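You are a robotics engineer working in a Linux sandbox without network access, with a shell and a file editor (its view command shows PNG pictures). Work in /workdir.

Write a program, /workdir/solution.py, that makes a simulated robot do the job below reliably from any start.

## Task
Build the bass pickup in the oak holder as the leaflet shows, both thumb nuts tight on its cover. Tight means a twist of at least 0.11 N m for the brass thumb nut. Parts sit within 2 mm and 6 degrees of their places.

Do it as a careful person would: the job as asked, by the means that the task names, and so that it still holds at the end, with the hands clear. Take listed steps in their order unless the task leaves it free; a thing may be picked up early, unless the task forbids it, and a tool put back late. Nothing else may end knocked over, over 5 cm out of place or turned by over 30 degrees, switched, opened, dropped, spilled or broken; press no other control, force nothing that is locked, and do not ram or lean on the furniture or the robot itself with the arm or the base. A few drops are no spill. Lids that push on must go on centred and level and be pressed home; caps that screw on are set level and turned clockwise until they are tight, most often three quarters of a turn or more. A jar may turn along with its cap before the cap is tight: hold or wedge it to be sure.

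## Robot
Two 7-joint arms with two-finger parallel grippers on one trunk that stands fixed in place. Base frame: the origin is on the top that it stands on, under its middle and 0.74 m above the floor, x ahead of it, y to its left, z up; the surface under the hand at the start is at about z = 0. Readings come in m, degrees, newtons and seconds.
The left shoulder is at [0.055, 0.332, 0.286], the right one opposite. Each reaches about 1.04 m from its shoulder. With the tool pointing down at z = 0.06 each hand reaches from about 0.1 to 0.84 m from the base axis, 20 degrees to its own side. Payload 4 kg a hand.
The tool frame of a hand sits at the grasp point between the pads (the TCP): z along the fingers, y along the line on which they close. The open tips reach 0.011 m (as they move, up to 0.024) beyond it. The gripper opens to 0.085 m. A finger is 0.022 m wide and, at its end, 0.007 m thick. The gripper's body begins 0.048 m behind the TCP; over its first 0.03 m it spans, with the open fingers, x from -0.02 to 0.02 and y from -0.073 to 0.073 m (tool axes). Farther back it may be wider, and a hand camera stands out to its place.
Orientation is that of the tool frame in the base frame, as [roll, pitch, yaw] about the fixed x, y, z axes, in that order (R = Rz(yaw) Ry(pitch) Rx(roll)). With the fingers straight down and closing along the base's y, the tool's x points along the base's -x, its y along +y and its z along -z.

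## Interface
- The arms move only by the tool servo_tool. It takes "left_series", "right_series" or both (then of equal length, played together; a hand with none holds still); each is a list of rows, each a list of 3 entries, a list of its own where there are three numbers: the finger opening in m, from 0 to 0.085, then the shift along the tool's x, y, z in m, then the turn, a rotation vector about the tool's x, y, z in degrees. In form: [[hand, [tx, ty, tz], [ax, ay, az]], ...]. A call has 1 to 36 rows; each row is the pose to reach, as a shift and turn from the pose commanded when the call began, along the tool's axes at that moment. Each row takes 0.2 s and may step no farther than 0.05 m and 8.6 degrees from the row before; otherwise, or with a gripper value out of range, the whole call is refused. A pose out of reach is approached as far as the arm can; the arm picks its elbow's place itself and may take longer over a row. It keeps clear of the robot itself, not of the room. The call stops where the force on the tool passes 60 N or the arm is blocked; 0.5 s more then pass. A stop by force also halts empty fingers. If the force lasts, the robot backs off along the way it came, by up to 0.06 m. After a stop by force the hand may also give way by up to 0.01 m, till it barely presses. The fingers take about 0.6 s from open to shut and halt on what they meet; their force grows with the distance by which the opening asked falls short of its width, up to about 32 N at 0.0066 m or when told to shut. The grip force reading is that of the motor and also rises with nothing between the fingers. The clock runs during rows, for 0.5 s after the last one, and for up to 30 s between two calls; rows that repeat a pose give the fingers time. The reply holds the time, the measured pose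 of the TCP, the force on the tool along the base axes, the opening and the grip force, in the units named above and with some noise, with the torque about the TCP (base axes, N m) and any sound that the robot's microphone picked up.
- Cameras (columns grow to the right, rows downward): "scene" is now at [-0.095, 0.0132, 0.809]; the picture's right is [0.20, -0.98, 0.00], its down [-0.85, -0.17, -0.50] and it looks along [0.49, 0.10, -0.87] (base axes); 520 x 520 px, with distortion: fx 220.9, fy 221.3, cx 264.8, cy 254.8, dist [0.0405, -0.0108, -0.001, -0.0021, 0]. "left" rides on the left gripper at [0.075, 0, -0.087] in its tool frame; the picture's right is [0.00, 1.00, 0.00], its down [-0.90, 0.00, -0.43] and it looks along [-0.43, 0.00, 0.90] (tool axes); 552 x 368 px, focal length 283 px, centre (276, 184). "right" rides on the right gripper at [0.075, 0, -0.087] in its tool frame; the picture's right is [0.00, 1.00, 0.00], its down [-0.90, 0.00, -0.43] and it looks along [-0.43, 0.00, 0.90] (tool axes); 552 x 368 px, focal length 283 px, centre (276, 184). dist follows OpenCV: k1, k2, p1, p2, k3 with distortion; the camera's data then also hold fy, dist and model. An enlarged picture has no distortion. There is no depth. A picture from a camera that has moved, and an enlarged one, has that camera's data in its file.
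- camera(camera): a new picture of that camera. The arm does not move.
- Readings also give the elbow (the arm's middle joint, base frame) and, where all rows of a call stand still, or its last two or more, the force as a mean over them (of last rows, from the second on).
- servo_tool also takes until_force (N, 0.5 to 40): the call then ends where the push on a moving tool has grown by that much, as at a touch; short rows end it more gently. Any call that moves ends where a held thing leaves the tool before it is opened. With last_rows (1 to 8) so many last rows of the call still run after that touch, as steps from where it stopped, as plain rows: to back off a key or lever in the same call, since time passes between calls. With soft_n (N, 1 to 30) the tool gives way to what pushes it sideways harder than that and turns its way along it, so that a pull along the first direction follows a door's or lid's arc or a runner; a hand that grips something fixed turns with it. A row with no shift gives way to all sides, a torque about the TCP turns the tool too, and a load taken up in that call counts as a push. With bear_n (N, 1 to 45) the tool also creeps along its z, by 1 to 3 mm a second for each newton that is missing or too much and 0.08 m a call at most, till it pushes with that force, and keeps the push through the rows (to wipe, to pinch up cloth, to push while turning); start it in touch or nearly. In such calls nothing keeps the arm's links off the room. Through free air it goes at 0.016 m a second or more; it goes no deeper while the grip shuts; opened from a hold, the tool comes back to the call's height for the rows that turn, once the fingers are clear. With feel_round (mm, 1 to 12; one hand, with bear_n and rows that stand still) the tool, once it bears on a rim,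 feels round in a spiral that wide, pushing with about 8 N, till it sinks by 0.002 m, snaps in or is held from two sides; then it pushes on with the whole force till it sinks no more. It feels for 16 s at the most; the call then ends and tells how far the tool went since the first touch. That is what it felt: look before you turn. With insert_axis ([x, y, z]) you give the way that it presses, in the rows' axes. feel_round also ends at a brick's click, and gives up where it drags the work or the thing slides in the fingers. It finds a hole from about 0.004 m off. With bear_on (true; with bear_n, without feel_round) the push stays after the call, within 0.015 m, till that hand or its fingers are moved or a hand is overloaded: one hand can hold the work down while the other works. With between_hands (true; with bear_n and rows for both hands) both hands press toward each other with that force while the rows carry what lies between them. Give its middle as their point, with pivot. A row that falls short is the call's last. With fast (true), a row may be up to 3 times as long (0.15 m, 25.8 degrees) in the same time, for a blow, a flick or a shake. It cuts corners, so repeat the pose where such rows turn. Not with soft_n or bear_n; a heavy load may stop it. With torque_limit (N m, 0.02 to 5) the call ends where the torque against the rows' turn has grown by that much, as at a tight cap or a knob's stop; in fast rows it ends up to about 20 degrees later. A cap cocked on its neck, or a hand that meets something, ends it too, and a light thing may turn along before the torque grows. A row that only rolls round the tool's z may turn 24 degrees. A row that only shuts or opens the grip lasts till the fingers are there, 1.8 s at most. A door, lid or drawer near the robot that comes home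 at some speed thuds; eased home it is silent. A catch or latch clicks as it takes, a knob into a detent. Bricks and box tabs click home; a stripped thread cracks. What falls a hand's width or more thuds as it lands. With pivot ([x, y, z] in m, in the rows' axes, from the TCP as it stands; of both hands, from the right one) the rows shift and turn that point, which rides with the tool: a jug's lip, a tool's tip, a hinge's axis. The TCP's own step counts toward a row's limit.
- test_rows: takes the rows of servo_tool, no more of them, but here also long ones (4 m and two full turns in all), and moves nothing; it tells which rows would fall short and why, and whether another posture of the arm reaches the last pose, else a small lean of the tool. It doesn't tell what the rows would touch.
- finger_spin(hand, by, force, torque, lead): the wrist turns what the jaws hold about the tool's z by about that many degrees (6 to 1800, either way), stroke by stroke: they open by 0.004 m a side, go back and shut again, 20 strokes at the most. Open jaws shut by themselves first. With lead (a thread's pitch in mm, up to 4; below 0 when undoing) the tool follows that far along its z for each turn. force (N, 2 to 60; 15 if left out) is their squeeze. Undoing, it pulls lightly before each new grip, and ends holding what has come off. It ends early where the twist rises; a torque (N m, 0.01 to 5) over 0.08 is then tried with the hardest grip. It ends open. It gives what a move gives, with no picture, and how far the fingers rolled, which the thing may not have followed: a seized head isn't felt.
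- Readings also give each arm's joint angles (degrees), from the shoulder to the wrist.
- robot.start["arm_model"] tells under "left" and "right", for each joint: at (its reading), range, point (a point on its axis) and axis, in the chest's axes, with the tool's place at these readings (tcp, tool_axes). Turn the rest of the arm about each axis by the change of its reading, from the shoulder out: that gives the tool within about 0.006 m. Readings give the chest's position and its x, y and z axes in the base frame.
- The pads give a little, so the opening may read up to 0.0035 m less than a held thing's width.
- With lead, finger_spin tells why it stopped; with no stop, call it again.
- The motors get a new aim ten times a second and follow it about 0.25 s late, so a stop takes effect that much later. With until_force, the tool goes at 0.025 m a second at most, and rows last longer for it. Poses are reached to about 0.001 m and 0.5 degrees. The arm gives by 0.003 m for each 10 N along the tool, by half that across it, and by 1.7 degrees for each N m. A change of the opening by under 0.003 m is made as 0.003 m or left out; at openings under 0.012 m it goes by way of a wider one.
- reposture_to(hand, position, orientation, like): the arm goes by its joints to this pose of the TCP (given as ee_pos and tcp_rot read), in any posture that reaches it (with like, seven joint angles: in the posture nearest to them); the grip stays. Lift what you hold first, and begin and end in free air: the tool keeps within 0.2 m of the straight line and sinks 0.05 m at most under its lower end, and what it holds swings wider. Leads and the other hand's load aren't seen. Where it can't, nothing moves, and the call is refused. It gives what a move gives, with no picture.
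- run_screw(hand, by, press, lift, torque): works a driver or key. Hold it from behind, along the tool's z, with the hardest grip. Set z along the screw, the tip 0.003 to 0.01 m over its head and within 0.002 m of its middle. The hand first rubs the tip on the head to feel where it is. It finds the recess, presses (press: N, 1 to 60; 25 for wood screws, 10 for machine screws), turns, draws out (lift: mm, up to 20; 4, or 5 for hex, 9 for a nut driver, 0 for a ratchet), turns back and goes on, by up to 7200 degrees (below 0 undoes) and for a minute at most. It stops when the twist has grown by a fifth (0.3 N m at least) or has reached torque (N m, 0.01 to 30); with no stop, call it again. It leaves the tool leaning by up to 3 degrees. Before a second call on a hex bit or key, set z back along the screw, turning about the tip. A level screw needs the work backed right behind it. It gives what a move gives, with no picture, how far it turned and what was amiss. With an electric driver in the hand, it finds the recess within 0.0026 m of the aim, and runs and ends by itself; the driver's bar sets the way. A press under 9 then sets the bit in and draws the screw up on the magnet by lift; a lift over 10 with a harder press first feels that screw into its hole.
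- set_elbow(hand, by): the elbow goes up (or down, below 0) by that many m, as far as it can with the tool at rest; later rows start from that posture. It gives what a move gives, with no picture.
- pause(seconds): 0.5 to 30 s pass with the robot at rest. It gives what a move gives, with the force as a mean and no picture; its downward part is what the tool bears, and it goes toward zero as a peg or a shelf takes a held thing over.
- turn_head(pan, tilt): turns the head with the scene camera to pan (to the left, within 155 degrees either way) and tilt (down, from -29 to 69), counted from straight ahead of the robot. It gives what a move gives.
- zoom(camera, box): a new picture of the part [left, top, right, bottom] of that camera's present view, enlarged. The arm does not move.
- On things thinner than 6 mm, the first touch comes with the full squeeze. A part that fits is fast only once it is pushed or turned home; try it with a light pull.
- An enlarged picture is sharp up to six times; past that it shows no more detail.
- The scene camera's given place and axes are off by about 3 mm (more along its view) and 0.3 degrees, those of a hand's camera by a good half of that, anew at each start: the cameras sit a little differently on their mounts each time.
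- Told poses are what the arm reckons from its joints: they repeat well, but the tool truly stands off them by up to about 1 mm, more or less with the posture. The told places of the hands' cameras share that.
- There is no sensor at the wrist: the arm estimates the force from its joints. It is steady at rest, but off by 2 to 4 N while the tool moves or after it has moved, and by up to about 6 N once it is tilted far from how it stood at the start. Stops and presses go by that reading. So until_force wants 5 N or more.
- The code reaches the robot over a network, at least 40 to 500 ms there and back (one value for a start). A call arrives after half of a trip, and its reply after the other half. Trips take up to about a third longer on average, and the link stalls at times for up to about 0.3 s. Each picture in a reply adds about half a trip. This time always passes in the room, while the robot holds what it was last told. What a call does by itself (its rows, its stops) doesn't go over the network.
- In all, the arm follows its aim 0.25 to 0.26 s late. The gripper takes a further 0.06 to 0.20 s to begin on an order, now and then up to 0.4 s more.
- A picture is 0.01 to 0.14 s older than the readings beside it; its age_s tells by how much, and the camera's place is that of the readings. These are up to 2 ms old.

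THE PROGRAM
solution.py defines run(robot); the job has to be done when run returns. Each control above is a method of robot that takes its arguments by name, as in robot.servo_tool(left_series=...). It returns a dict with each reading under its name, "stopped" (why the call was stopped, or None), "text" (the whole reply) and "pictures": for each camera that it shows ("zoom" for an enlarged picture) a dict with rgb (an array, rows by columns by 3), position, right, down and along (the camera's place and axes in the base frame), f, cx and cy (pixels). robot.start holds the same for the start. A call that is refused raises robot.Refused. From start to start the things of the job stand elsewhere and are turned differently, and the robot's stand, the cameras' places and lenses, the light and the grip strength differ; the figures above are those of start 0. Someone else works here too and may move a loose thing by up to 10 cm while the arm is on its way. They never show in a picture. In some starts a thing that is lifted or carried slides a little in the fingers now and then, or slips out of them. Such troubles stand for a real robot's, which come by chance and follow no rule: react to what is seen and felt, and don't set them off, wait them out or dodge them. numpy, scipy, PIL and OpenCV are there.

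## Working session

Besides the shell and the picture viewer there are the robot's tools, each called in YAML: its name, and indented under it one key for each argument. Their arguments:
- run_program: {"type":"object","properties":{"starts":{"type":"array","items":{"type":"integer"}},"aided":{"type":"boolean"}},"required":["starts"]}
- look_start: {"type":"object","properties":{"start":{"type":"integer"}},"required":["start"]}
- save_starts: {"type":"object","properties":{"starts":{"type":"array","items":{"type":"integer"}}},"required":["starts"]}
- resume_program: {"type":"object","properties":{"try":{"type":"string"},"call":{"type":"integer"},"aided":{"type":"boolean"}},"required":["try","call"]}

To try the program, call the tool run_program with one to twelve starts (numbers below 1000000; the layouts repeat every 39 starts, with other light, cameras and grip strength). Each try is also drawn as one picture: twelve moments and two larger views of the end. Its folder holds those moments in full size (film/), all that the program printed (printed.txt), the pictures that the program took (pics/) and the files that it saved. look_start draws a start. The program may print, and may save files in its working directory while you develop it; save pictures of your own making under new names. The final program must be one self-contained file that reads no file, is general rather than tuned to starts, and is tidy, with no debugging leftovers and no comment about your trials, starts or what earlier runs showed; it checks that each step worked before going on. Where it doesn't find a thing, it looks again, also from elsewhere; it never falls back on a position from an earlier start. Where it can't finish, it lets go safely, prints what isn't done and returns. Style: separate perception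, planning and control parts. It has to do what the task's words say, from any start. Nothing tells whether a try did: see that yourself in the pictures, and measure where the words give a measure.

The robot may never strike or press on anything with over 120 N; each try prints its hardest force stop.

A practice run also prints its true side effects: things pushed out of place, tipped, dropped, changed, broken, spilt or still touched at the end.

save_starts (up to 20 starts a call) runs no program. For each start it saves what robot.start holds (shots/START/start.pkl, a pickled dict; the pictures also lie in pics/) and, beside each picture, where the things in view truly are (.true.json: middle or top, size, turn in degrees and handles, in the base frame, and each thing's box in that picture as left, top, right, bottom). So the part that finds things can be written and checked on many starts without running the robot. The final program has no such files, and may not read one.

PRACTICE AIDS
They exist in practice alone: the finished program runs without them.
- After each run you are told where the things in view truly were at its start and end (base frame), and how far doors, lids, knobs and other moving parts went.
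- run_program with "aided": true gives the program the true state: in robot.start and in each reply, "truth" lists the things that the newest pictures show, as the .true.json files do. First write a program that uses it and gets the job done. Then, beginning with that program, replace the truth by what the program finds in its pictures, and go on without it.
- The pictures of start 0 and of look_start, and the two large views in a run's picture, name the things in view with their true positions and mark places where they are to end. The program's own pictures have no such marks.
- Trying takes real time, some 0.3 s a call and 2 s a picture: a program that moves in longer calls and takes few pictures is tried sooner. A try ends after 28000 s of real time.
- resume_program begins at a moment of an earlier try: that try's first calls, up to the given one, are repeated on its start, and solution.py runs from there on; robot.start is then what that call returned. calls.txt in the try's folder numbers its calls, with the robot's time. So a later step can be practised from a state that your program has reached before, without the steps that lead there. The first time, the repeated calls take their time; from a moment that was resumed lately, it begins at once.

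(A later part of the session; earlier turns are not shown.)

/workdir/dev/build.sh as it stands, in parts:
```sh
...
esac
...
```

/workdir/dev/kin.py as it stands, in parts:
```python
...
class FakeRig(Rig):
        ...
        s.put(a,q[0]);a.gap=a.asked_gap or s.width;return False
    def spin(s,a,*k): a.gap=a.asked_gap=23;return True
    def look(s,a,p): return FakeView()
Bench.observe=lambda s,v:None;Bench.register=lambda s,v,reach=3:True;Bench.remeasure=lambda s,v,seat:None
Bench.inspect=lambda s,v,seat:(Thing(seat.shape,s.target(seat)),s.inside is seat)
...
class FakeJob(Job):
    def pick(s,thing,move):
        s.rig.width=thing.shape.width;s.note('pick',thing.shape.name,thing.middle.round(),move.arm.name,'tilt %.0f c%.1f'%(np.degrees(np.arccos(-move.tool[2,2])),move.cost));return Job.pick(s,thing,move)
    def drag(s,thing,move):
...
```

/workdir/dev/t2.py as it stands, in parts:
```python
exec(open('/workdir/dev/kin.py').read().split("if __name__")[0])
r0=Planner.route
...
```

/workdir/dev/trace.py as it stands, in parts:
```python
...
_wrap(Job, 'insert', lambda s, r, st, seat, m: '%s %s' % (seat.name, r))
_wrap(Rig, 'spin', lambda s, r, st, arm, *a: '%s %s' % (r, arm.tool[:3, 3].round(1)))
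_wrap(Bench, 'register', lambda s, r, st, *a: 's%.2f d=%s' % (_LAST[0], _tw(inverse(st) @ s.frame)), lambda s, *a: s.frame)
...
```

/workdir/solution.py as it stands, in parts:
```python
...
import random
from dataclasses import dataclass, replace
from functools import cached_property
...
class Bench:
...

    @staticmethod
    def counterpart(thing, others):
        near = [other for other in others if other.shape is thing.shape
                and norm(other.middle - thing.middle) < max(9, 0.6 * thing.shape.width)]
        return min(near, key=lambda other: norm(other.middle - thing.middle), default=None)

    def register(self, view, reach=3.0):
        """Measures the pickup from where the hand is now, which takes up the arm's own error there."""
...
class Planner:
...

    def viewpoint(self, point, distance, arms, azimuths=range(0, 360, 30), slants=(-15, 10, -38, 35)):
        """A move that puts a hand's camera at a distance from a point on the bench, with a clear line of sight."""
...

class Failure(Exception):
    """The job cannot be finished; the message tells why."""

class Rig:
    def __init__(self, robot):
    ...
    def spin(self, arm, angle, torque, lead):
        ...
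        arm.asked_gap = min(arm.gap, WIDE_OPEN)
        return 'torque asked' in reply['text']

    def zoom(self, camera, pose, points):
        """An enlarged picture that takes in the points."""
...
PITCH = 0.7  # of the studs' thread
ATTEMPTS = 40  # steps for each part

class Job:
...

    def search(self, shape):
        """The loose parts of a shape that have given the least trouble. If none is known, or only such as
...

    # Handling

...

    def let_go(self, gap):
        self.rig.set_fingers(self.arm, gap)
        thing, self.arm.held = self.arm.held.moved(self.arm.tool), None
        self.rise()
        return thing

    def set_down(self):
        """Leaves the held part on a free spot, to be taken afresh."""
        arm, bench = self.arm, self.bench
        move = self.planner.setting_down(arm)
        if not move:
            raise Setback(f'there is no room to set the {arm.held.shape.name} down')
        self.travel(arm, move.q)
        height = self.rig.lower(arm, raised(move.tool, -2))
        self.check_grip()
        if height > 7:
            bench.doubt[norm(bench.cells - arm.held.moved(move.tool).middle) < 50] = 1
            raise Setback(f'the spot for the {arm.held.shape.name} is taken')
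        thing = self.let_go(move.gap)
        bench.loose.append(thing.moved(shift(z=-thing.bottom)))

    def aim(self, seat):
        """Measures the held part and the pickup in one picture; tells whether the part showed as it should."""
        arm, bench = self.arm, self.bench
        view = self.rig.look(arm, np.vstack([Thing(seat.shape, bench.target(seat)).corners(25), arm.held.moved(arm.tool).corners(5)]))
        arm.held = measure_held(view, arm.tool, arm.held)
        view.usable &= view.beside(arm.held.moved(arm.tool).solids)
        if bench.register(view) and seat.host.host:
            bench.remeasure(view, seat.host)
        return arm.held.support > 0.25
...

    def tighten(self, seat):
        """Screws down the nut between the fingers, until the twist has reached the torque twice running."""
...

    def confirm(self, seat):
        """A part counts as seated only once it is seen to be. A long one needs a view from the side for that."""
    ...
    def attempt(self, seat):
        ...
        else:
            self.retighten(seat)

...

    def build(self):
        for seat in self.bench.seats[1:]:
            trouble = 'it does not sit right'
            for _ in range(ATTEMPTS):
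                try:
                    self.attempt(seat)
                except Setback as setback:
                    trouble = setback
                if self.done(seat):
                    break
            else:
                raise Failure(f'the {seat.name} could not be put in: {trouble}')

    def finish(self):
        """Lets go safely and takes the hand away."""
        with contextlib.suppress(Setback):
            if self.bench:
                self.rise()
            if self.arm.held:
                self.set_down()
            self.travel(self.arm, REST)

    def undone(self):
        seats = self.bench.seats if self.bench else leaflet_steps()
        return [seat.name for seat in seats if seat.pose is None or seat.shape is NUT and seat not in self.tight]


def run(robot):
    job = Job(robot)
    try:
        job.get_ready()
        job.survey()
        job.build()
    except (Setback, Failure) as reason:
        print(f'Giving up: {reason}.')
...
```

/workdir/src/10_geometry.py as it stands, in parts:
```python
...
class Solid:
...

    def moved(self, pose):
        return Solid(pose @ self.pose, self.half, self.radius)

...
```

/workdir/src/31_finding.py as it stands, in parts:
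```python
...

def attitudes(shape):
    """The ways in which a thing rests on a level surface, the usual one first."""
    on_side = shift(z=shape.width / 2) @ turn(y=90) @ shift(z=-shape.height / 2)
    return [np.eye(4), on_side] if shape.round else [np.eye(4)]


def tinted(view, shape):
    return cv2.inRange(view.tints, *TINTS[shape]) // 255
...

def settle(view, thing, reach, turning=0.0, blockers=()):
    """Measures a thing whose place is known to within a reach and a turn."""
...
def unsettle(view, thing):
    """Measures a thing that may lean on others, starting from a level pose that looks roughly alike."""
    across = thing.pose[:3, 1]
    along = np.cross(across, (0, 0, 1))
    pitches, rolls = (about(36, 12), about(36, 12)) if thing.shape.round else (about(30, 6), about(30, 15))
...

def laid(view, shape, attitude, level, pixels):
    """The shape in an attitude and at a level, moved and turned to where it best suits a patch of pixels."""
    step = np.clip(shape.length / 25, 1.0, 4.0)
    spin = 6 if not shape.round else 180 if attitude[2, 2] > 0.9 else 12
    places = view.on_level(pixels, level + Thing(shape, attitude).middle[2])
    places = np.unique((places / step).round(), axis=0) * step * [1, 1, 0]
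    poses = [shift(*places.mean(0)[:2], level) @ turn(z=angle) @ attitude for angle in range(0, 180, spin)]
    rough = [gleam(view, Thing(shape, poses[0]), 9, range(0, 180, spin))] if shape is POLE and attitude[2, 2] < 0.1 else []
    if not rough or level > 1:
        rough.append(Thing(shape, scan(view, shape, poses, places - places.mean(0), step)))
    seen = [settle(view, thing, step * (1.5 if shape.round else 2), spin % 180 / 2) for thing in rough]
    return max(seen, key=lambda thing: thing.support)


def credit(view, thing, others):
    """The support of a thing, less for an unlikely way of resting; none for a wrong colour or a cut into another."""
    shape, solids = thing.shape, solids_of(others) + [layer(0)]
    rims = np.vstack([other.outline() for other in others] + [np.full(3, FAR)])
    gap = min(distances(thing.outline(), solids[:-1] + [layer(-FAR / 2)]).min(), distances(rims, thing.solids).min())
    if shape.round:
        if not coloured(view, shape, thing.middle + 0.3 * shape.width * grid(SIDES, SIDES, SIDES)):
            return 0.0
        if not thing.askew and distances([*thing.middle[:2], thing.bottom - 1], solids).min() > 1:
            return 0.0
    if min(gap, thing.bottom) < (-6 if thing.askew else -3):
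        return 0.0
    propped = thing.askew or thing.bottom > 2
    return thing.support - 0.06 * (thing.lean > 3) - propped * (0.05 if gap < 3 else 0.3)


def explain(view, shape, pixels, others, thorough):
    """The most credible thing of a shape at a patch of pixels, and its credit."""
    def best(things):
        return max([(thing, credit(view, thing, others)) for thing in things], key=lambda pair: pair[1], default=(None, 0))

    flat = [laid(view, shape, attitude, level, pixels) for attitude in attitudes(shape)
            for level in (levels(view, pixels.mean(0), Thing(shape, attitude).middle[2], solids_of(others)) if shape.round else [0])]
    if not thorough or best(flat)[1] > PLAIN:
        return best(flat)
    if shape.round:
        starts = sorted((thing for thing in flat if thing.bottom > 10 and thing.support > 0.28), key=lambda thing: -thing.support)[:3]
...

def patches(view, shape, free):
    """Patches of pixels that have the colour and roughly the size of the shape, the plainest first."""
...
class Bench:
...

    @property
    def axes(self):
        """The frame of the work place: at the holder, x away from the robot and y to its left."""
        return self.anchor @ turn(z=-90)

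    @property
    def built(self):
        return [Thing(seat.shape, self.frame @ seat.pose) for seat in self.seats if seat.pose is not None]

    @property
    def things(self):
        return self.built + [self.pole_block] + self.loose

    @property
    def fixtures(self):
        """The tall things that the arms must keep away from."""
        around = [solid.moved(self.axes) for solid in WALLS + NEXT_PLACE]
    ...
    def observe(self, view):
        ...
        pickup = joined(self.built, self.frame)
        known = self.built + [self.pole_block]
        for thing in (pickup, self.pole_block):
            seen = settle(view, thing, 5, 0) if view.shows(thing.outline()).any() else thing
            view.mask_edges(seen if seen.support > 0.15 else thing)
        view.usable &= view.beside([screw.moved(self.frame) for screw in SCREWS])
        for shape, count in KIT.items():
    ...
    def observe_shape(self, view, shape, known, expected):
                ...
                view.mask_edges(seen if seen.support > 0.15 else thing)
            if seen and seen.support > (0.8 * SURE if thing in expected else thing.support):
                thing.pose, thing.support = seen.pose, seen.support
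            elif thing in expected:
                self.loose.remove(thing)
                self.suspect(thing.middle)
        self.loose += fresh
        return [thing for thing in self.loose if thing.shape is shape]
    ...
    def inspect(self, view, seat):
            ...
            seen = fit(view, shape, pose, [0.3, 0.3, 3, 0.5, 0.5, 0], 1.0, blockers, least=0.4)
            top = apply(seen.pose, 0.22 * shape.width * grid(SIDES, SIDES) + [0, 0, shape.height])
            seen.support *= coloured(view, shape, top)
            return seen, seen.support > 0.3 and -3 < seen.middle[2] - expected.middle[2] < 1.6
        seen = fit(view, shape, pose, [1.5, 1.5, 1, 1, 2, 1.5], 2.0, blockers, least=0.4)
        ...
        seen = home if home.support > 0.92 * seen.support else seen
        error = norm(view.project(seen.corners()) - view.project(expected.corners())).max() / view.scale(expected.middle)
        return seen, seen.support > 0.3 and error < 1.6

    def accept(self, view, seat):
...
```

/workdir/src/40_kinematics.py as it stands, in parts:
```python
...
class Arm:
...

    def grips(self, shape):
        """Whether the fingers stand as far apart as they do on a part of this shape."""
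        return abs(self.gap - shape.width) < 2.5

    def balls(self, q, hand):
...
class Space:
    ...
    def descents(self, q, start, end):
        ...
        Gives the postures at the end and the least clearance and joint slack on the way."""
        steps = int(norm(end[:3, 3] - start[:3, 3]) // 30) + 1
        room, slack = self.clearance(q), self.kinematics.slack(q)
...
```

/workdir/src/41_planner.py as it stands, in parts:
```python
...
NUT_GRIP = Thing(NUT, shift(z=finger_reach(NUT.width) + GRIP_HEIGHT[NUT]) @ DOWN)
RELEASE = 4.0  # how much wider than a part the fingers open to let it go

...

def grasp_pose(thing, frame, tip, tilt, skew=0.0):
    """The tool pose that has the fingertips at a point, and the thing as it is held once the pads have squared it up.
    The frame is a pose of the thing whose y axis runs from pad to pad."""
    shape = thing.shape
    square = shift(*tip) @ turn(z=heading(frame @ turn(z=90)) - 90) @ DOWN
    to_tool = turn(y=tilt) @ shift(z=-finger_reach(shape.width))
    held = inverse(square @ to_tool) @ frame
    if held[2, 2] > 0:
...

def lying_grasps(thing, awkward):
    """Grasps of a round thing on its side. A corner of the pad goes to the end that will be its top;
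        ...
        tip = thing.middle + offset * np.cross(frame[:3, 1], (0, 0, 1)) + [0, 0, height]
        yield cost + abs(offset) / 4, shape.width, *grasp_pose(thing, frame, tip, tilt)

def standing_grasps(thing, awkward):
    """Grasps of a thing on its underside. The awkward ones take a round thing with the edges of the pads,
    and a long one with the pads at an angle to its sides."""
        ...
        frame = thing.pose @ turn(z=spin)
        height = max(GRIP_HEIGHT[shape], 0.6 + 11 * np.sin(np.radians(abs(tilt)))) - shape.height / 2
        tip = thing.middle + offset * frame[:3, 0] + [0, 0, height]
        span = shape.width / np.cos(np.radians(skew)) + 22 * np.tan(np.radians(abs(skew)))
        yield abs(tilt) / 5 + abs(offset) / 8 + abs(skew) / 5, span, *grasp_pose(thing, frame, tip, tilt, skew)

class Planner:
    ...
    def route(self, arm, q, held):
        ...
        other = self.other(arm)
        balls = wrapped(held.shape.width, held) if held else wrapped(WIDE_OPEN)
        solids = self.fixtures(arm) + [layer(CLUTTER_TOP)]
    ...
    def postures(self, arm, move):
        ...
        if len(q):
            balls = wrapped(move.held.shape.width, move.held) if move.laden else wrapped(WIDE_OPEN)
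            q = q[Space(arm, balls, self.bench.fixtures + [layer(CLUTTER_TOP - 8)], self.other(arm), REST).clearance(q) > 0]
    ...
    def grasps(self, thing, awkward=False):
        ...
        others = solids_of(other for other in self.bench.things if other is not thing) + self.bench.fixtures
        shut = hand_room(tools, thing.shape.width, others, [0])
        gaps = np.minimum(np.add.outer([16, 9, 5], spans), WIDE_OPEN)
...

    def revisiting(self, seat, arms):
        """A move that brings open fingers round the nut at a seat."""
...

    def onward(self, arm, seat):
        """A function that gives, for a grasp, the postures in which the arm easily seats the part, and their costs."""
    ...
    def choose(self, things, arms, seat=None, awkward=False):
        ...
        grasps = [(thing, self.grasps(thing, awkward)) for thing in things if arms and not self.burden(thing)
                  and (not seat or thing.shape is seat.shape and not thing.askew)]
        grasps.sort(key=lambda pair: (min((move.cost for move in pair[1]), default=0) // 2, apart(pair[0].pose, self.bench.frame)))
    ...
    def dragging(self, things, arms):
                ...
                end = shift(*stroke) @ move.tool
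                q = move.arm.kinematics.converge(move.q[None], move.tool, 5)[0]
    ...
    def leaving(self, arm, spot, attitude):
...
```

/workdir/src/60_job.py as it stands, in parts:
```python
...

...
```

View /workdir/pics/s0.png

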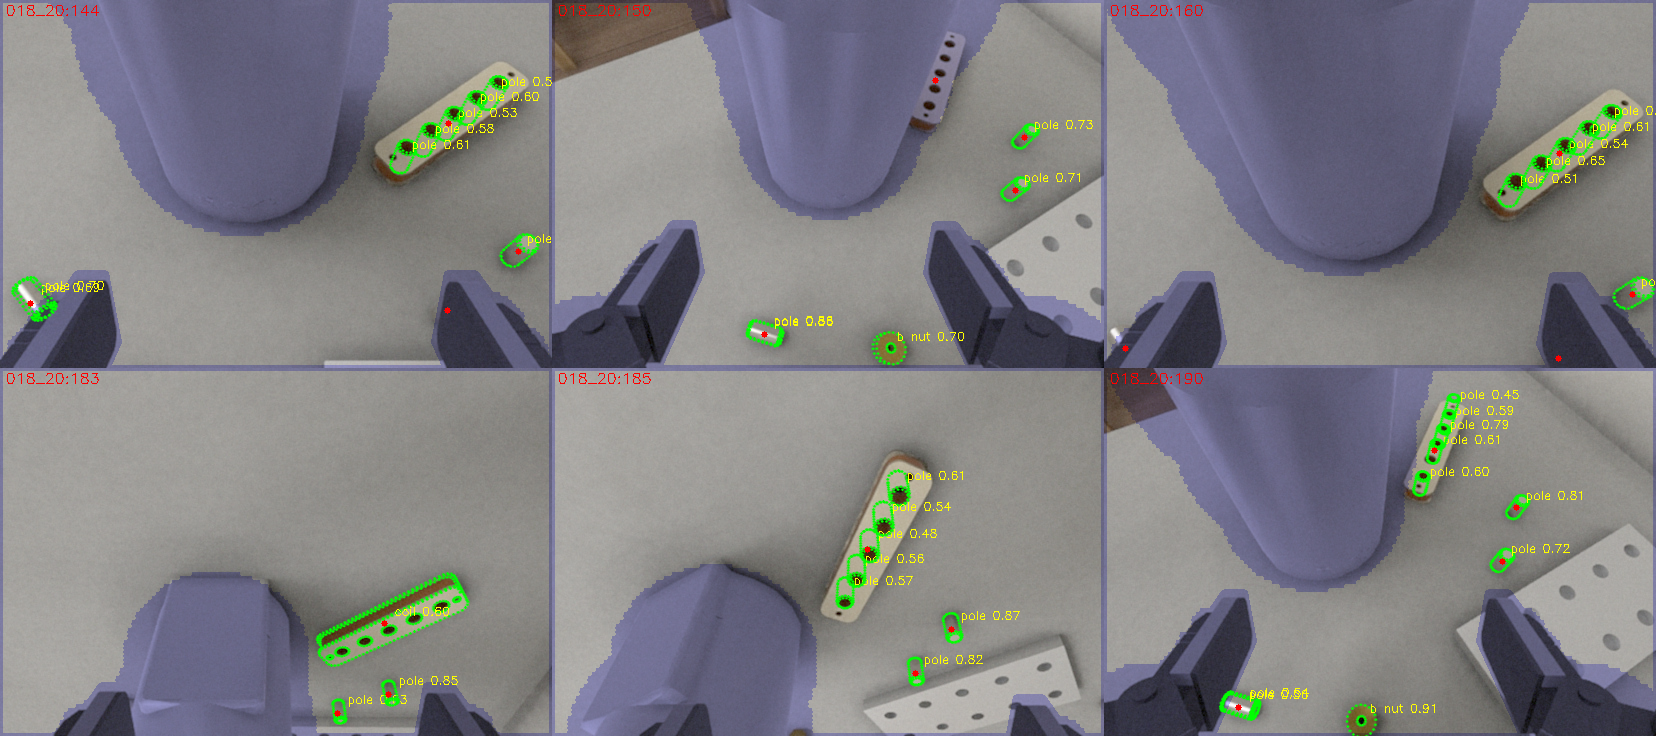

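```bash
cd /workdir; python3 - <<'E'
import sys;sys.path.insert(0,'/workdir/dev')
from lib import *
R=Run('018_20')
for n in (144,160,183,185,190):
    v=R.view(n);B=R.bench(n);c=Thing(COIL,shift(47,442)@turn(z=127))
    pts=apply(c.pose,grid((-27,-9,9,27),(-8,8),[14]));t=sample(v.tints,v.project(pts)[None])[0]
    print(n,np.median(t,0).round(2).tolist(),sample(tinted(v,COIL).astype('f4'),v.project(pts)[None]).mean(),'%.2f'%settle(v,c,6,4).support,[(x.middle.round().tolist(),round(x.support,2)) for x in find(R.view(n),COIL,B.within,B.built,True)])
E
cat dev/evalfind.py
```

```text
144 [0.2199999988079071, 0.2199999988079071, 0.05999999865889549] 1.0 0.61 [([46.0, 443.0, 7.0], np.float64(0.61))]
160 [0.23999999463558197, 0.20999999344348907, 0.05999999865889549] 1.0 0.57 [([47.0, 443.0, 7.0], np.float64(0.57))]
183 [0.1599999964237213, 0.20999999344348907, 0.05999999865889549] 1.0 0.60 [([47.0, 444.0, 6.0], np.float64(0.6))]
185 [0.23999999463558197, 0.20999999344348907, 0.05999999865889549] 1.0 0.68 [([46.0, 443.0, 7.0], np.float64(0.68))]
190 [0.23999999463558197, 0.20999999344348907, 0.05999999865889549] 1.0 0.72 [([47.0, 443.0, 7.0], np.float64(0.69))]
exec(open('/workdir/dev/lib.py').read())
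import multiprocessing as mp, collections
cv2.setNumThreads(1)
TN={'pickup base plate':'base plate','bar magnet':'magnet','wound coil':'coil','steel pole':'pole','pickup cover':'cover','brass thumb nut':'thumb nut'}
def cases(R,every=1):
    last=None;out=[]
    for n,(c,kw,r) in R.calls.items():
        if c!='zoom' or n<13 or 'truth' not in r: continue
        h=kw['camera'];p=r['pictures']['zoom']
        if h!='scene' and R.reading(n)[h+'_finger_gap']<.08: continue
        key=np.r_[np.array(p['position'])*1000,np.array(p['along'])*200]
        if h!='scene' and any(norm(key-k)<6 for k,_ in out[-12:]): continue
        out.append((key,n))
    return [n for _,n in out][::every]
def one(rn):
    R=Run(rn);res=[]
    allt=[(n,TN[t['name']],np.array(t['centre'])*1000) for n,(c,kw,r) in R.calls.items() if c=='zoom' for t in r.get('truth',[]) if t['name'] in TN]
    for n in cases(R,EVERY):
        v=R.view(n);B=R.bench(max(n,R.states[0][0]+1));old=B.loose
        B.loose=[t for t in old if not t.shape.round and not v.shows(t.corners(3)).all()];kept=list(B.loose)
        ok=v.usable&v.beside(B.leaflet.solids+HEAD_POST[:3]);t0=time.process_time()
        if R.calls[n][1]['camera']=='scene':
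            B.frame=settle(v,Thing(HOLDER,B.frame),6,1).pose if v.shows(Thing(HOLDER,B.frame).corners()).mean()>.4 else B.frame
        else: B.register(v) if v.shows(Thing(HOLDER,B.frame).corners()).mean()>.4 else 0
        B.observe(v);dt=time.process_time()-t0;seen=[t for t in B.loose if t not in kept]
        tr=[(TN[t['name']],np.array(t['centre'])*1000,t) for t in R.calls[n][2]['truth'] if t['name'] in TN]
        for name,c,t in tr:
            if norm((c-B.frame[:3,3])[:2]/[22,75])<1 and t['tilt']==0 and c[2]>15: continue
            T=Thing(SH[name],shift(*c)@turn(z=t['yaw'])@shift(z=-SH[name].height/2))
            if not (sample(ok,v.project(T.corners(1))[None])>0).all() or any(k.shape.name==name and norm(k.middle-c)<15 for k in kept): continue
            m=min((s for s in seen if s.shape.name==name),key=lambda s:norm(s.middle-c),default=None)
            hit=m is not None and norm(m.middle-c)<(14 if R.calls[n][1]['camera']=='scene' else 5)
            if hit and SH[name].round and (m.pose[2,2]>.7)!=(t['tilt']<45 or t['tilt']>135): hit=False
            res.append((rn,n,name,'hit' if hit else 'miss',v.scale(c),m.support if hit else 0,c,R.calls[n][1]['camera']=='scene',t['tilt'],norm((m.middle-c)[:2]) if hit else 0))
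        for s in seen:
            if not any(nm==s.shape.name and norm(c-s.middle)<15 for k,nm,c in allt): res.append((rn,n,s.shape.name,'false',v.scale(s.middle),s.support,s.middle,R.calls[n][1]['camera']=='scene',0,0))
        res.append((rn,n,'view','time',dt,0,0,0,0,0))
    return res
EVERY=int(sys.argv[1]);RUNS=sys.argv[2:] or ['014_1','014_3','014_4','015_0','015_1','015_3','015_4','015_5','015_7']
if __name__=='__main__':
    res=sum(mp.Pool(2).map(one,RUNS,1),[]);pickle.dump(res,open('/tmp/res.pkl','wb'))
    T=[r[4] for r in res if r[3]=='time'];print('views',len(T),'cpu %.2f max %.2f'%(np.mean(T),max(T)))
    for name in TN.values():
        o=name.ljust(10)
        for lab,f in (('scene',lambda r:r[7]),('far',lambda r:not r[7] and r[4]<2),('near',lambda r:not r[7] and r[4]>=2)):
            x=[r for r in res if r[2]==name and f(r)];h=[r[5] for r in x if r[3]=='hit'];fp=[r[5] for r in x if r[3]=='false']
            o+=' | %s %d/%d s%.2f/%.2f fp%d(%.2f)'%(lab,len(h),len(h)+sum(r[3]=='miss' for r in x),np.percentile(h or [0],10),np.median(h or [0]),len(fp),max(fp or [0]))
        print(o)
```

```bash
cd /workdir; ls dev; cat dev/rec.py; head -c 1500 dev/exp.py
```

```text
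base.py
build.sh
calls.py
ed.py
evalfind.py
exp.py
gleamfeat.py
gleamset.py
gleamshow.py
hops.py
insp.py
insp2.py
kin.py
layouts.pkl
layouts.py
lg.sh
lib.py
load.py
lyset.pkl
lyset.py
lyshow.py
map.py
meas.py
near.py
polebad.py
poleev.py
polefeat.py
poleset.py
rec.py
refine.py
refine0.py
regev.py
regsum.py
seemiss.py
seen.py
sheet.py
show.py
slips.py
spins.py
stats.py
stops.py
survey0.py
t1.py
t2.py
t_survey.py
trace.py
why.py
x1.py
x2.py


# ---- development recorder (not part of the final program) ----
import pickle as _pk, time as _tm, traceback as _tb
import cv2 as _cv
class _Rec:
    def __init__(s, robot):
        s._r = robot; s.start = robot.start; s.Refused = robot.Refused; s.n = 0
        s.f = open('rec.pkl', 'wb'); s.t0 = _tm.time(); s._put('start', {}, robot.start)
    def _put(s, name, kw, r):
        r = dict(r); pics = {}
        for k, p in r.get('pictures', {}).items():
            p = dict(p); p['rgb'] = _cv.imencode('.jpg', p['rgb'][..., ::-1], [1, 97, _cv.IMWRITE_JPEG_SAMPLING_FACTOR, _cv.IMWRITE_JPEG_SAMPLING_FACTOR_444])[1].tobytes(); pics[k] = p
        r['pictures'] = pics
        _pk.dump((s.n, name, kw, r, _tm.time() - s.t0), s.f); s.f.flush()
    def note(s, name, **kw):
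        _pk.dump((s.n, 'note:' + name, kw, {'pictures': {}}, _tm.time() - s.t0), s.f); s.f.flush()
    def __getattr__(s, name):
        fn = getattr(s._r, name)
        def call(**kw):
            try:
                r = fn(**kw)
            except s.Refused as e:
                s.note('refused', call=name, why=str(e), kw=kw); raise
            s.n += 1; s._put(name, kw, r)
            return r
        return call
_run = run
def run(robot):
    global REC
    REC = _Rec(robot)
    try:
        _run(REC)
    except Exception:
        print(_tb.format_exc())
    print('real time', round(_tm.time() - REC.t0), 'cpu', round(_tm.process_time()))
def run(robot):
    rig=Rig(robot);pl=Planner(rig.arms)
    for arm in rig.arms[::-1]:
        for q in pl.route(arm,REST): rig.hop(arm,q)
    for arm in rig.arms:
        for g in (85,40,15):
            if g<85: rig.set_fingers(arm,g)
            v=rig.finger_view(arm);c,s=locate_camera(v,arm.gap);print(arm.name,round(arm.gap,1),(c[:3,3]-CAMERA_MOUNT[:3,3]).round(1),round(s,2),end='; ')
    v=rig.overlook(grid((150,470),(-100,750)))
    h=find(v,HOLDER,lambda p:p[:,0]<500);print([(t.pose[:3,3].round(),round(heading(t.pose),1),round(t.support,2)) for t in h])
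    b=Bench(h[0]);pl.bench=b
    rig.overlook(b.leaflet.corners(40)*[1,1,1]);rig.overlook(b.built[0].corners(30))
    for x in(-200,0,200):
        for y in(-240,0,240): rig.overlook(apply(b.axes,grid((x-135,x+135),(y-150,y+150),(0,20))))
    for arm in rig.arms: rig.set_fingers(arm,85)
    for pt,d in((b.frame[:3,3],260),(np.array([90.,-40,40]),350)):
        m=pl.viewpoint(pt,d,rig.arms[:1] if b.frame[1,3]<300 else rig.arms[1:])
        if not m: print('no view');continue
        for q in pl.route(m.arm,m.q): rig.hop(m.arm,q)
        rig.look(m.arm,pt+grid((-110,110),(-110,110)))
```

```bash
cd /workdir; cp -r src /tmp/src_before19; cat > /tmp/e.py <<'E'
exec(open('/workdir/dev/ed.py').read())
# ---- drawings
between('20',"    @property\n    def askew","    def moved(self, pose):\n        return Thing",'''    @property
    def askew(self):
        """Whether it rests neither on its underside nor on its side."""
        return 3 < self.lean < 87

    @property
    def on_edge(self):
        """Whether it is a long thing that has rolled onto its side."""
        return self.lean > 60 and not self.shape.round

    @property
    def breadth(self):
        """Its size from side to side, as it lies or as it is held."""
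        return self.shape.height if self.on_edge else self.shape.width

''')
# ---- finding
between('31',"def attitudes","def tinted",'''def attitudes(shape):
    """The ways in which a thing rests on a level surface, the usual one first."""
    on_side = shift(z=shape.width / 2) @ (turn(y=90) if shape.round else turn(x=90)) @ shift(z=-shape.height / 2)
    return [np.eye(4)] if shape in (HOLDER, PLATE) else [np.eye(4), on_side]


''')
between('31',"def laid(","def patches",'''def laid(view, shape, attitude, level, pixels):
    """The shape in an attitude and at a level, moved and turned to where it best suits a patch of pixels."""
    start = Thing(shape, attitude)
    step = np.clip(shape.length / 25, 1.0, 4.0)
    spin = 6 if not shape.round else 12 if start.lean else 180
    angles = range(0, 360 if shape is COVER and start.lean else 180, spin)
    places = view.on_level(pixels, level + start.middle[2])
    places = np.unique((places / step).round(), axis=0) * step * [1, 1, 0]
    poses = [shift(*places.mean(0)[:2], level) @ turn(z=angle) @ attitude for angle in angles]
    rough = [gleam(view, Thing(shape, poses[0]), 9, angles)] if shape is POLE and start.lean else []
    if not rough or level > 1:
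        rough.append(Thing(shape, scan(view, shape, poses, places - places.mean(0), step)))
    seen = [settle(view, thing, step * (1.5 if shape.round else 2), spin % 180 / 2) for thing in rough]
    return max(seen, key=lambda thing: thing.support)


def separation(thing, others):
    """The least distance between a thing and others; it is below zero where they cut into each other."""
    if not others:
        return FAR
    least = distances(np.vstack([thing.outline(), thing.middle]), solids_of(others)).min()
    if thing.shape is COVER:  # it is hollow
        return least
    return min(least, distances(np.vstack([other.outline() for other in others]), thing.solids).min())


def possible(thing, others):
    """Whether a thing is clear of the bench top and of all that is as large, and so as sure, as itself."""
    larger = [other for other in others if other.shape.length >= thing.shape.length]
    return min(separation(thing, larger), thing.bottom) > (-6 if thing.askew else -3)


def credit(view, thing, others):
    """The support of a thing, less for an unlikely way of resting; none for a wrong colour or an impossible place."""
    shape = thing.shape
    if shape.round:
        spots = [thing.middle + 0.3 * shape.width * grid(SIDES, SIDES, SIDES)] + [top_spots(thing)] * (thing.lean < 3)
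        ground = distances([*thing.middle[:2], thing.bottom - 1], solids_of(others) + [layer(0)]).min()
        if not all(coloured(view, shape, points) for points in spots) or ground > 1 and not thing.askew:
            return 0.0
    if not possible(thing, others):
        return 0.0
    propped = thing.askew or thing.bottom > 2
    return thing.support - 0.06 * (thing.lean > 3) - propped * (0.05 if separation(thing, others) < 3 else 0.3)


def explain(view, shape, pixels, others, thorough):
    """The most credible thing of a shape at a patch of pixels, and its credit."""
    def best(things):
        return max([(thing, credit(view, thing, others)) for thing in things], key=lambda pair: pair[1], default=(None, 0))

    def heights(attitude):
        return levels(view, pixels.mean(0), Thing(shape, attitude).middle[2], solids_of(others))

    if shape.round:
        plain = [laid(view, shape, attitude, level, pixels) for attitude in attitudes(shape) for level in heights(attitude)]
    else:
        plain = [laid(view, shape, np.eye(4), 0, pixels)]
    if not thorough or best(plain)[1] > PLAIN:
        return best(plain)
    if shape.round:
        starts = [thing for thing in plain if thing.bottom > 10 and thing.support > 0.28]
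        starts = sorted(starts, key=lambda thing: -thing.support)[:3]
    else:
        plain += [laid(view, shape, attitude, level, pixels) for attitude in attitudes(shape)[1:] for level in heights(attitude)]
        starts = [laid(view, shape, np.eye(4), level, pixels) for level in (8, 20, 32, 44)] + plain[1:]
    return best(plain + [unsettle(view, thing) for thing in starts])


''')
sub('31',"def settle(view",'''def top_spots(thing):
    """Points on the top of a round thing."""
    return apply(thing.pose, 0.22 * thing.shape.width * grid(SIDES, SIDES) + [0, 0, thing.shape.height])


def settle(view''',
"""    across = thing.pose[:3, 1]
    along""","""    across = thing.pose[:3, 2 if thing.on_edge else 1]
    along""",
"""            top = apply(seen.pose, 0.22 * shape.width * grid(SIDES, SIDES) + [0, 0, shape.height])
            seen.support *= coloured(view, shape, top)
""","""            seen.support *= coloured(view, shape, top_spots(seen))
""",
"""        error = norm(view.project(seen.corners()) - view.project(expected.corners())).max() / view.scale(expected.middle)
        return seen, seen.support > 0.3 and error < 1.6
""","""        errors = (view.project(seen.corners()) - view.project(expected.corners())) / view.scale(expected.middle)
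        upward = unit(view.project(expected.middle + [0, 0, 1]) - view.project(expected.middle))
        return seen, seen.support > 0.3 and abs(errors @ upward).max() < 1.6 and norm(errors).max() < 3
""",
"""            seen = settle(view, thing, 5, 0) if view.shows(thing.outline()).any() else thing
            view.mask_edges(seen if seen.support > 0.15 else thing)
""","""            seen = settle(view, thing, 5, 0, blockers) if view.shows(thing.outline()).any() else thing
            view.mask_edges(seen if seen.support > 0.15 else thing, blockers)
""","""        known = self.built + [self.pole_block]
""","""        known, blockers = self.built + [self.pole_block], solids_of(self.strays)
""",
"""            if seen and seen.support > (0.8 * SURE if thing in expected else thing.support):
                thing.pose, thing.support = seen.pose, seen.support
            elif thing in expected:
                self.loose.remove(thing)
                self.suspect(thing.middle)
""","""            if seen and seen.support > (0.8 * SURE if thing in expected else thing.support) and possible(seen, known):
                thing.pose, thing.support = seen.pose, seen.support
            elif thing in expected or not possible(thing, known):
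                self.loose.remove(thing)
                self.suspect(thing.middle)
""")
# ---- kinematics
sub('40','''    def grips(self, shape):
        """Whether the fingers stand as far apart as they do on a part of this shape."""
        return abs(self.gap - shape.width) < 2.5
''','''    def grips(self, thing):
        """Whether the fingers stand as far apart as they do on this thing."""
        return abs(self.gap - thing.breadth) < 2.5
''',"steps = int(norm(end[:3, 3] - start[:3, 3]) // 30) + 1","steps = int(max(norm(end[:3, 3] - start[:3, 3]) / 30, angle_between(start, end) / 15)) + 1")
# ---- planner
between('41',"def grasp_pose","def lying_grasps",'''def grasp_pose(thing, tip, tilt, skew=0.0):
    """The tool pose that has the fingertips at a point, and the thing as it is held once the pads have squared it up.
    They close along its y axis, unless it is on its edge."""
    azimuth = heading(thing.pose) if thing.on_edge else heading(thing.pose @ turn(z=90)) - 90
    square = shift(*tip) @ turn(z=azimuth) @ DOWN
    to_tool = turn(y=tilt) @ shift(z=-finger_reach(thing.breadth))
    held = thing.moved(inverse(square @ to_tool))
    if thing.shape.round and held.pose[2, 2] > 0:
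        held.pose = held.pose @ shift(z=thing.shape.height) @ turn(y=180)
    return square @ turn(z=skew) @ to_tool, held


''')
sub('41',"shape.width, *grasp_pose(thing, frame, tip, tilt)","shape.width, *grasp_pose(Thing(shape, frame), tip, tilt)",
'''"""Grasps of a thing on its underside. The''','''"""Grasps of a thing on its underside or its edge. The''',
"""    shape = thing.shape
    if shape.round:
        ways = itertools.product(range(0, 360, 15)""","""    shape = thing.shape
    tall = shape.width if thing.on_edge else shape.height
    if shape.round:
        ways = itertools.product(range(0, 360, 15)""",
"np.sin(np.radians(abs(tilt)))) - shape.height / 2","np.sin(np.radians(abs(tilt)))) - tall / 2",
"span = shape.width / np.cos","span = thing.breadth / np.cos",
"*grasp_pose(thing, frame, tip, tilt, skew)","*grasp_pose(Thing(shape, frame), tip, tilt, skew)",
"wrapped(held.shape.width, held)","wrapped(held.breadth, held)",
"wrapped(move.held.shape.width, move.held)","wrapped(move.held.breadth, move.held)",
"hand_room(tools, thing.shape.width, others, [0])","hand_room(tools, thing.breadth, others, [0])",
"held, gap = arm.held, arm.held.shape.width + 12","held, gap = arm.held, arm.held.breadth + 12",
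"hand_balls(held.shape.width)","hand_balls(held.breadth)",
"thing.shape is seat.shape and not thing.askew)]","thing.shape is seat.shape and not (thing.askew or thing.on_edge))]",
"RELEASE = 4.0 ","STROKE = 140.0  # how far the hand rolls at a time on a nut; a longer stroke would swing the elbow out\nRELEASE = 4.0 ")
between('41',"    def revisiting","    def onward",'''    def screwing(self, seat, arms):
        """A move that brings open fingers round the nut at a seat, at the middle of a stroke.
        A rolling hand takes the arm toward its smallest joint angles, so it starts from those."""
        nut = self.bench.target(seat)
        moves = [Move(nut @ turn(z=spin) @ inverse(NUT_GRIP.pose), NUT.width + 10, 0) for spin in range(0, 360, 20)]
        options = [replace(move, cost=cost + norm(q) / 10 + 6 * change, arm=arm, q=q) for change, arm in enumerate(arms)
                   for move in moves for q, cost in zip(*self.postures(arm, move))]
        for move in sorted(options, key=lambda move: move.cost):
            if all(self.can_go_on(move, move.tool @ turn(z=side * STROKE / 2), 10) for side in SIDES):
                return move
        return None

    def can_go_on(self, move, end, margin=0.0):
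        """Whether the arm can take the tool from the end of a move straight on to another pose."""
        q = move.arm.kinematics.converge(move.q[None], move.tool, 5)[0]
        _, room, slack = self.low_space(move.arm, move.gap).descents(q, move.tool, end)
        return room[0] > margin and slack[0] > JOINT_SLACK

''')
sub('41',"""                q = move.arm.kinematics.converge(move.q[None], move.tool, 5)[0]
                _, room, slack = self.low_space(move.arm, 0).descents(q, move.tool, end)
                if room > 0 and slack > JOINT_SLACK and hand_room([end], 0, others) > 0:""","""                if self.can_go_on(move, end) and hand_room([end], 0, others) > 0:""")
# ---- job
sub('60',"arm.grips(arm.held.shape)","arm.grips(arm.held)","arm.grips(thing.shape)","arm.grips(thing)",
"""            rig.move(arm, shift(*move.stroke) @ arm.aim, stride=4, until_force=30)
""","""            rig.move(arm, raised(arm.aim, -2))
            rig.move(arm, shift(*move.stroke) @ arm.aim, stride=4, until_force=30)
""")
E
python3 /tmp/e.py; grep -n "on_edge\|\.lean" src/*.py | cut -c1-170
```

```text
src/20_drawings.py:81:        return 3 < self.lean < 87
src/20_drawings.py:84:    def on_edge(self):
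src/20_drawings.py:86:        return self.lean > 60 and not self.shape.round
src/20_drawings.py:91:        return self.shape.height if self.on_edge else self.shape.width
src/31_finding.py:39:    seen = [gleam(view, thing, reach, about(turning, 3))] if thing.shape is POLE and thing.lean > 45 else []
src/31_finding.py:52:    across = thing.pose[:3, 2 if thing.on_edge else 1]
src/31_finding.py:78:    spin = 6 if not shape.round else 12 if start.lean else 180
src/31_finding.py:79:    angles = range(0, 360 if shape is COVER and start.lean else 180, spin)
src/31_finding.py:83:    rough = [gleam(view, Thing(shape, poses[0]), 9, angles)] if shape is POLE and start.lean else []
src/31_finding.py:110:        spots = [thing.middle + 0.3 * shape.width * grid(SIDES, SIDES, SIDES)] + [top_spots(thing)] * (thing.lean < 3)
src/31_finding.py:117:    return thing.support - 0.06 * (thing.lean > 3) - propped * (0.05 if separation(thing, others) < 3 else 0.3)
src/31_finding.py:302:        again = {thing: settle(view, thing, 6, 4 if not shape.round else 15 if thing.lean > 45 else 0)
src/31_finding.py:309:                if not seen or rival.support > seen.support + (0.12 if abs(rival.lean - thing.lean) > 45 else -0.05):
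src/41_planner.py:56:    azimuth = heading(thing.pose) if thing.on_edge else heading(thing.pose @ turn(z=90)) - 90
src/41_planner.py:83:    tall = shape.width if thing.on_edge else shape.height
src/41_planner.py:162:        lying = thing.shape.round and thing.lean > 37
src/41_planner.py:231:                  and (not seat or thing.shape is seat.shape and not (thing.askew or thing.on_edge))]
src/41_planner.py:348:                if move and self.choose([left], self.arms, None if left.lean > 37 else seat):
```

```bash
cd /workdir; cat > /tmp/e.py <<'E'
exec(open('/workdir/dev/ed.py').read())
sub('20',"return self.lean > 60 and not self.shape.round","return abs(self.pose[2, 1]) > abs(self.pose[2, 2]) and not self.shape.round")
between('50',"    def spin(","    def zoom",'''    def spin(self, arm, angle, torque, pitch):
        """Grips a nut, turns it and lets it go; gives the reason if the turn ended early."""
        reply = self.act(arm, None, 'finger_spin', hand=arm.name, by=angle, force=15, torque=torque,
                         lead=pitch if angle > 0 else -pitch)
        return reply['stopped'] or ''

''')
between('60',"    def search(","    # Handling",'''    def search(self, seat):
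        """The loose parts for a seat that have given the least trouble. If none is known, or only such as
        have given much, the hand looks for others, in the likeliest places first."""
        bench = self.bench
        for looks in range(7):
            things = [thing for thing in bench.loose if thing.shape is seat.shape]
            least = min(map(bench.troubles, things), default=None)
            if things and (least < 3 or looks > 1):
                return [thing for thing in things if bench.troubles(thing) == least]
            with contextlib.suppress(Setback):
                bench.observe(self.look_at(bench.likeliest()))
        self.unseen = bench.target(seat)[:3, 3]  # it may be in its seat after all
        raise Setback(f'no {seat.shape.name} is to be found')

''')
between('60',"    def let_go(","    def aim(",'''    def let_go(self, gap):
        self.rig.set_fingers(self.arm, gap)
        thing, self.arm.held = self.arm.held.moved(self.arm.tool), None
        return thing

    def topple(self, thing):
        """Pushes a part that stands on its edge between the open fingers over onto its underside."""
        arm, tall = self.arm, thing.shape.width
        self.unseen = thing.middle
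        self.rig.move(arm, raised(arm.aim, tall - 3 - lowest(arm.aim, hand_balls(arm.gap))), stride=5)
        self.rig.move(arm, shift(*-(6 + 0.6 * tall) * thing.pose[:3, 2]) @ arm.aim, stride=3, until_force=15)

    def set_down(self):
        """Leaves the held part on a free spot, to be taken afresh."""
        arm, bench = self.arm, self.bench
        move = self.planner.setting_down(arm) or self.planner.straight_down(arm)
        self.travel(arm, move.q)
        height = self.rig.lower(arm, raised(move.tool, -2))
        self.check_grip()
        if height > 7:
            bench.doubt[norm(bench.cells - arm.held.moved(move.tool).middle) < 50] = 1
            raise Setback(f'the spot for the {arm.held.shape.name} is taken')
        thing = self.let_go(move.gap)
        if thing.on_edge:
            return self.topple(thing)
        bench.loose.append(thing.moved(shift(z=-thing.bottom)))

''')
between('60',"    def tighten(","    def confirm(",'''    def tighten(self, seat, loosen=0):
        """Screws down the nut on a stud, after some strokes the other way, until the twist has twice reached the torque."""
        move = self.planner.screwing(seat, self.arms)
        if not move:
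            raise Setback(f'the {seat.name} cannot be got at')
        self.travel(move.arm, move.q)
        arm, rig, bench = self.arm, self.rig, self.bench
        bench.register(rig.look(arm, Thing(NUT, bench.target(seat)).corners(25)))
        self.unseen = bench.target(seat)[:3, 3]
        move.tool[:3, 3] = self.planner.seating(NUT_GRIP, seat, move.tool)[:3, 3]
        arm.asked_gap, stops = move.gap, 0
        self.line_up(move)
        if rig.lower(arm, move.tool) > 3:
            raise Setback(f'the fingers did not get round the {seat.name}')
        for stroke in [-STROKE] * loosen + [STROKE] * STROKES:
            rig.move(arm, move.tool @ turn(z=-stroke / 2))
            stop = rig.spin(arm, stroke, TIGHT, PITCH)
            stops += stroke > 0 and 'torque asked' in stop
            if stops == 2:
                return self.tight.add(seat)
            if 'hold nothing' in stop or 'blocked' in stop:
                break
        raise Setback(f'the {seat.name} did not get tight')

    def place(self, seat):
        """Puts a part into its seat, or sets it down where it is easier to take or out of the way."""
        if not self.arm.held:
            thing, move = self.approach(self.bench.strays or self.search(seat), seat)
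            if move.stroke is not None:
                return self.drag(thing, move)
            self.pick(thing, move)
        move = self.bring(seat)
        if not move:
            return self.set_down()
        self.unseen = self.bench.target(seat)[:3, 3]
        if not self.insert(seat, move):
            self.rise()
            return self.set_down()
        self.let_go(move.gap)
        if seat.shape is NUT:
            self.rise()
            self.tighten(seat)

''')
sub('60',"            self.retighten(seat)","            self.tighten(seat, loosen=2)",
"ATTEMPTS = 40  # steps for each part","STROKES = 36  # twice as many as a nut needs\nATTEMPTS = 60  # steps for each part\nPATIENCE = 12  # how often the same setback is borne for one part",
"""            bench.register(view)
            seen, seated""","""            bench.register(view, part.solids)
            seen, seated""")
between('60',"    def build(","    def undone(",'''    def build(self):
        for seat in self.bench.seats[1:]:
            setbacks = Counter()
            for _ in range(ATTEMPTS):
                try:
                    self.attempt(seat)
                except Setback as setback:
                    setbacks[str(setback)] += 1
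                if self.done(seat) or PATIENCE in setbacks.values():
                    break
            if not self.done(seat):
                trouble = max(setbacks, key=setbacks.get, default='it does not sit right')
                raise Setback(f'the {seat.name} could not be put in: {trouble}')

    def finish(self):
        """Lets go safely and takes the hand away."""
        arm = self.arm
        with contextlib.suppress(Setback):
            if arm.held:
                self.rise()
                self.set_down()
        with contextlib.suppress(Setback):
            if arm.held:
                move = self.planner.straight_down(arm)
                self.rig.lower(arm, move.tool)
                self.let_go(move.gap)
            if self.bench:
                self.rise()
            self.travel(arm, REST)

''')
sub('60',"except (Setback, Failure) as reason","except Setback as reason")
between('50',"class Failure","class Rig","")
sub('10',"from dataclasses","from collections import Counter\nfrom dataclasses")
sub('41',"    def viewpoint(",'''    @staticmethod
    def straight_down(arm):
        """The move that leaves the held part right under the hand."""
        tool = raised(arm.aim, -arm.held.moved(arm.aim).bottom)
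        return Move(tool, arm.held.breadth + RELEASE, 0, arm=arm, q=arm.q)

    def viewpoint(''')
sub('/workdir/dev/trace.py',"lambda s, r, st, arm, *a: '%s %s' % (r, arm.tool[:3, 3].round(1)))","lambda s, r, st, arm, *a: '%s %s %s' % (r[:60], arm.tool[:3, 3].round(1), arm.q.round()))\n_wrap(Planner, 'screwing', lambda s, r, st, *a: _d(r) + str(r and r.q.round()))\n_wrap(Job, 'topple')")
sub('/workdir/dev/kin.py',"a.gap=a.asked_gap=23;return True","return 'torque asked'","Bench.register=lambda s,v,reach=3:True","Bench.register=lambda s,v,b=(),reach=3:True","s.rig.width=thing.shape.width","s.rig.width=thing.breadth")
E
python3 /tmp/e.py
cat > dev/resume.py <<'E'
# resume.py run call [action]  -> builds solution.py that goes on from the state noted at/before that call
from lib import *
import subprocess
name,n=sys.argv[1],int(sys.argv[2]);R=Run(name);m,st=[(m,kw) for m,kw in R.states if m<=n][-1];print('state at',m,st['seat'])
b=dict(st['blob'],anchor=R.states[0][1]['blob']['frame'],lenses={k:{a:(np.zeros(pic({'pictures':{'zoom':p}})['rgb'].shape[:2]+(0,)) if a=='rgb' else v) for a,v in p.items()} for k,p in R.calls[0][2]['pictures'].items()},model=R.calls[0][2]['arm_model'],q0=R.calls[0][2])
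b.pop('q0')
subprocess.run('dev/build.sh dev',shell=True);s=open('solution.py').read()
code='''
import base64,pickle as _p,zlib
_B=_p.loads(zlib.decompress(base64.b64decode(%r)))
def _resumed(robot):
    robot.start=dict(robot.start,arm_model=_B['model'],pictures=_B['lenses'])
    job=Job(robot);SH={s.name:s for s in KIT};b=_B
    B=job.bench=job.planner.bench=Bench(Thing(HOLDER,b['anchor']));B.frame=b['frame']
    for seat,p in zip(B.seats,b['seats']): seat.pose=p
    B.pole_block.pose=b['block'];B.leaflet.pose=b['leaflet'];B.cells=b['cells'];B.doubt=b['doubt'].copy();B.loose=[Thing(SH[a],p,su) for a,p,su in b['loose']]
    job.tight={s for s in B.seats if s.name in b['tight']}
    for a in job.rig.arms:
        a.camera,a.asked_gap,aim,held=b['arms'][a.name];a.held=held and Thing(SH[held[0]],held[1])
        if a.name==b['arm']: job.arm=a
    arm=job.arm
    try:
        %s
        for seat in B.seats[1:]: 
            if job.done(seat): continue
            for _ in range(%d):
                try: job.attempt(seat)
                except Setback: pass
                if job.done(seat): break
            else: break
            if seat.name==%r: break
    finally: job.finish()
    print('undone',job.undone()[:3],_SB[:5])
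_run=_resumed
'''%(__import__('base64').b64encode(__import__('zlib').compress(pickle.dumps(b))),sys.argv[5] if len(sys.argv)>5 else 'pass',int(sys.argv[4]) if len(sys.argv)>4 else 12,sys.argv[3] if len(sys.argv)>3 else '')
open('solution.py','w').write(s+code)
E
export OMP_NUM_THREADS=1 OPENBLAS_NUM_THREADS=1; python3 dev/seen.py 1 018_17:54,58,60 018_20:160,185,190
```

```text
Traceback (most recent call last):
  File "/workdir/dev/seen.py", line 7, in <module>
    B=R.bench(n);v=R.view(n);m=v.usable.copy();b4=list(B.loose);B.observe(v);v.usable=m
                                                                ~~~~~~~~~^^^
  File "/workdir/src/31_finding.py", line 294, in observe
    known += self.observe_shape(view, shape, known, expected)
             ~~~~~~~~~~~~~~~~~~^^^^^^^^^^^^^^^^^^^^^^^^^^^^^^
  File "/workdir/src/31_finding.py", line 304, in observe_shape
    fresh = find(view, shape, self.within, known + later, thorough)
  File "/workdir/src/31_finding.py", line 183, in find
    thing, worth = explain(view, shape, pixels, [*known, *found], thorough)
                   ~~~~~~~^^^^^^^^^^^^^^^^^^^^^^^^^^^^^^^^^^^^^^^^^^^^^^^^^
  File "/workdir/src/31_finding.py", line 133, in explain
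    return best(plain)
  File "/workdir/src/31_finding.py", line 123, in best
    return max([(thing, credit(view, thing, others)) for thing in things], key=lambda pair: pair[1], default=(None, 0))
                        ~~~~~~^^^^^^^^^^^^^^^^^^^^^
  File "/workdir/src/31_finding.py", line 110, in credit
    spots = [thing.middle + 0.3 * shape.width * grid(SIDES, SIDES, SIDES)] + [top_spots(thing)] * (thing.lean < 3)
                                                                             ~~~~~~~~~~~~~~~~~~~^~~~~~~~~~~~~~~~~~
TypeError: can't multiply sequence by non-int of type 'numpy.bool'
```

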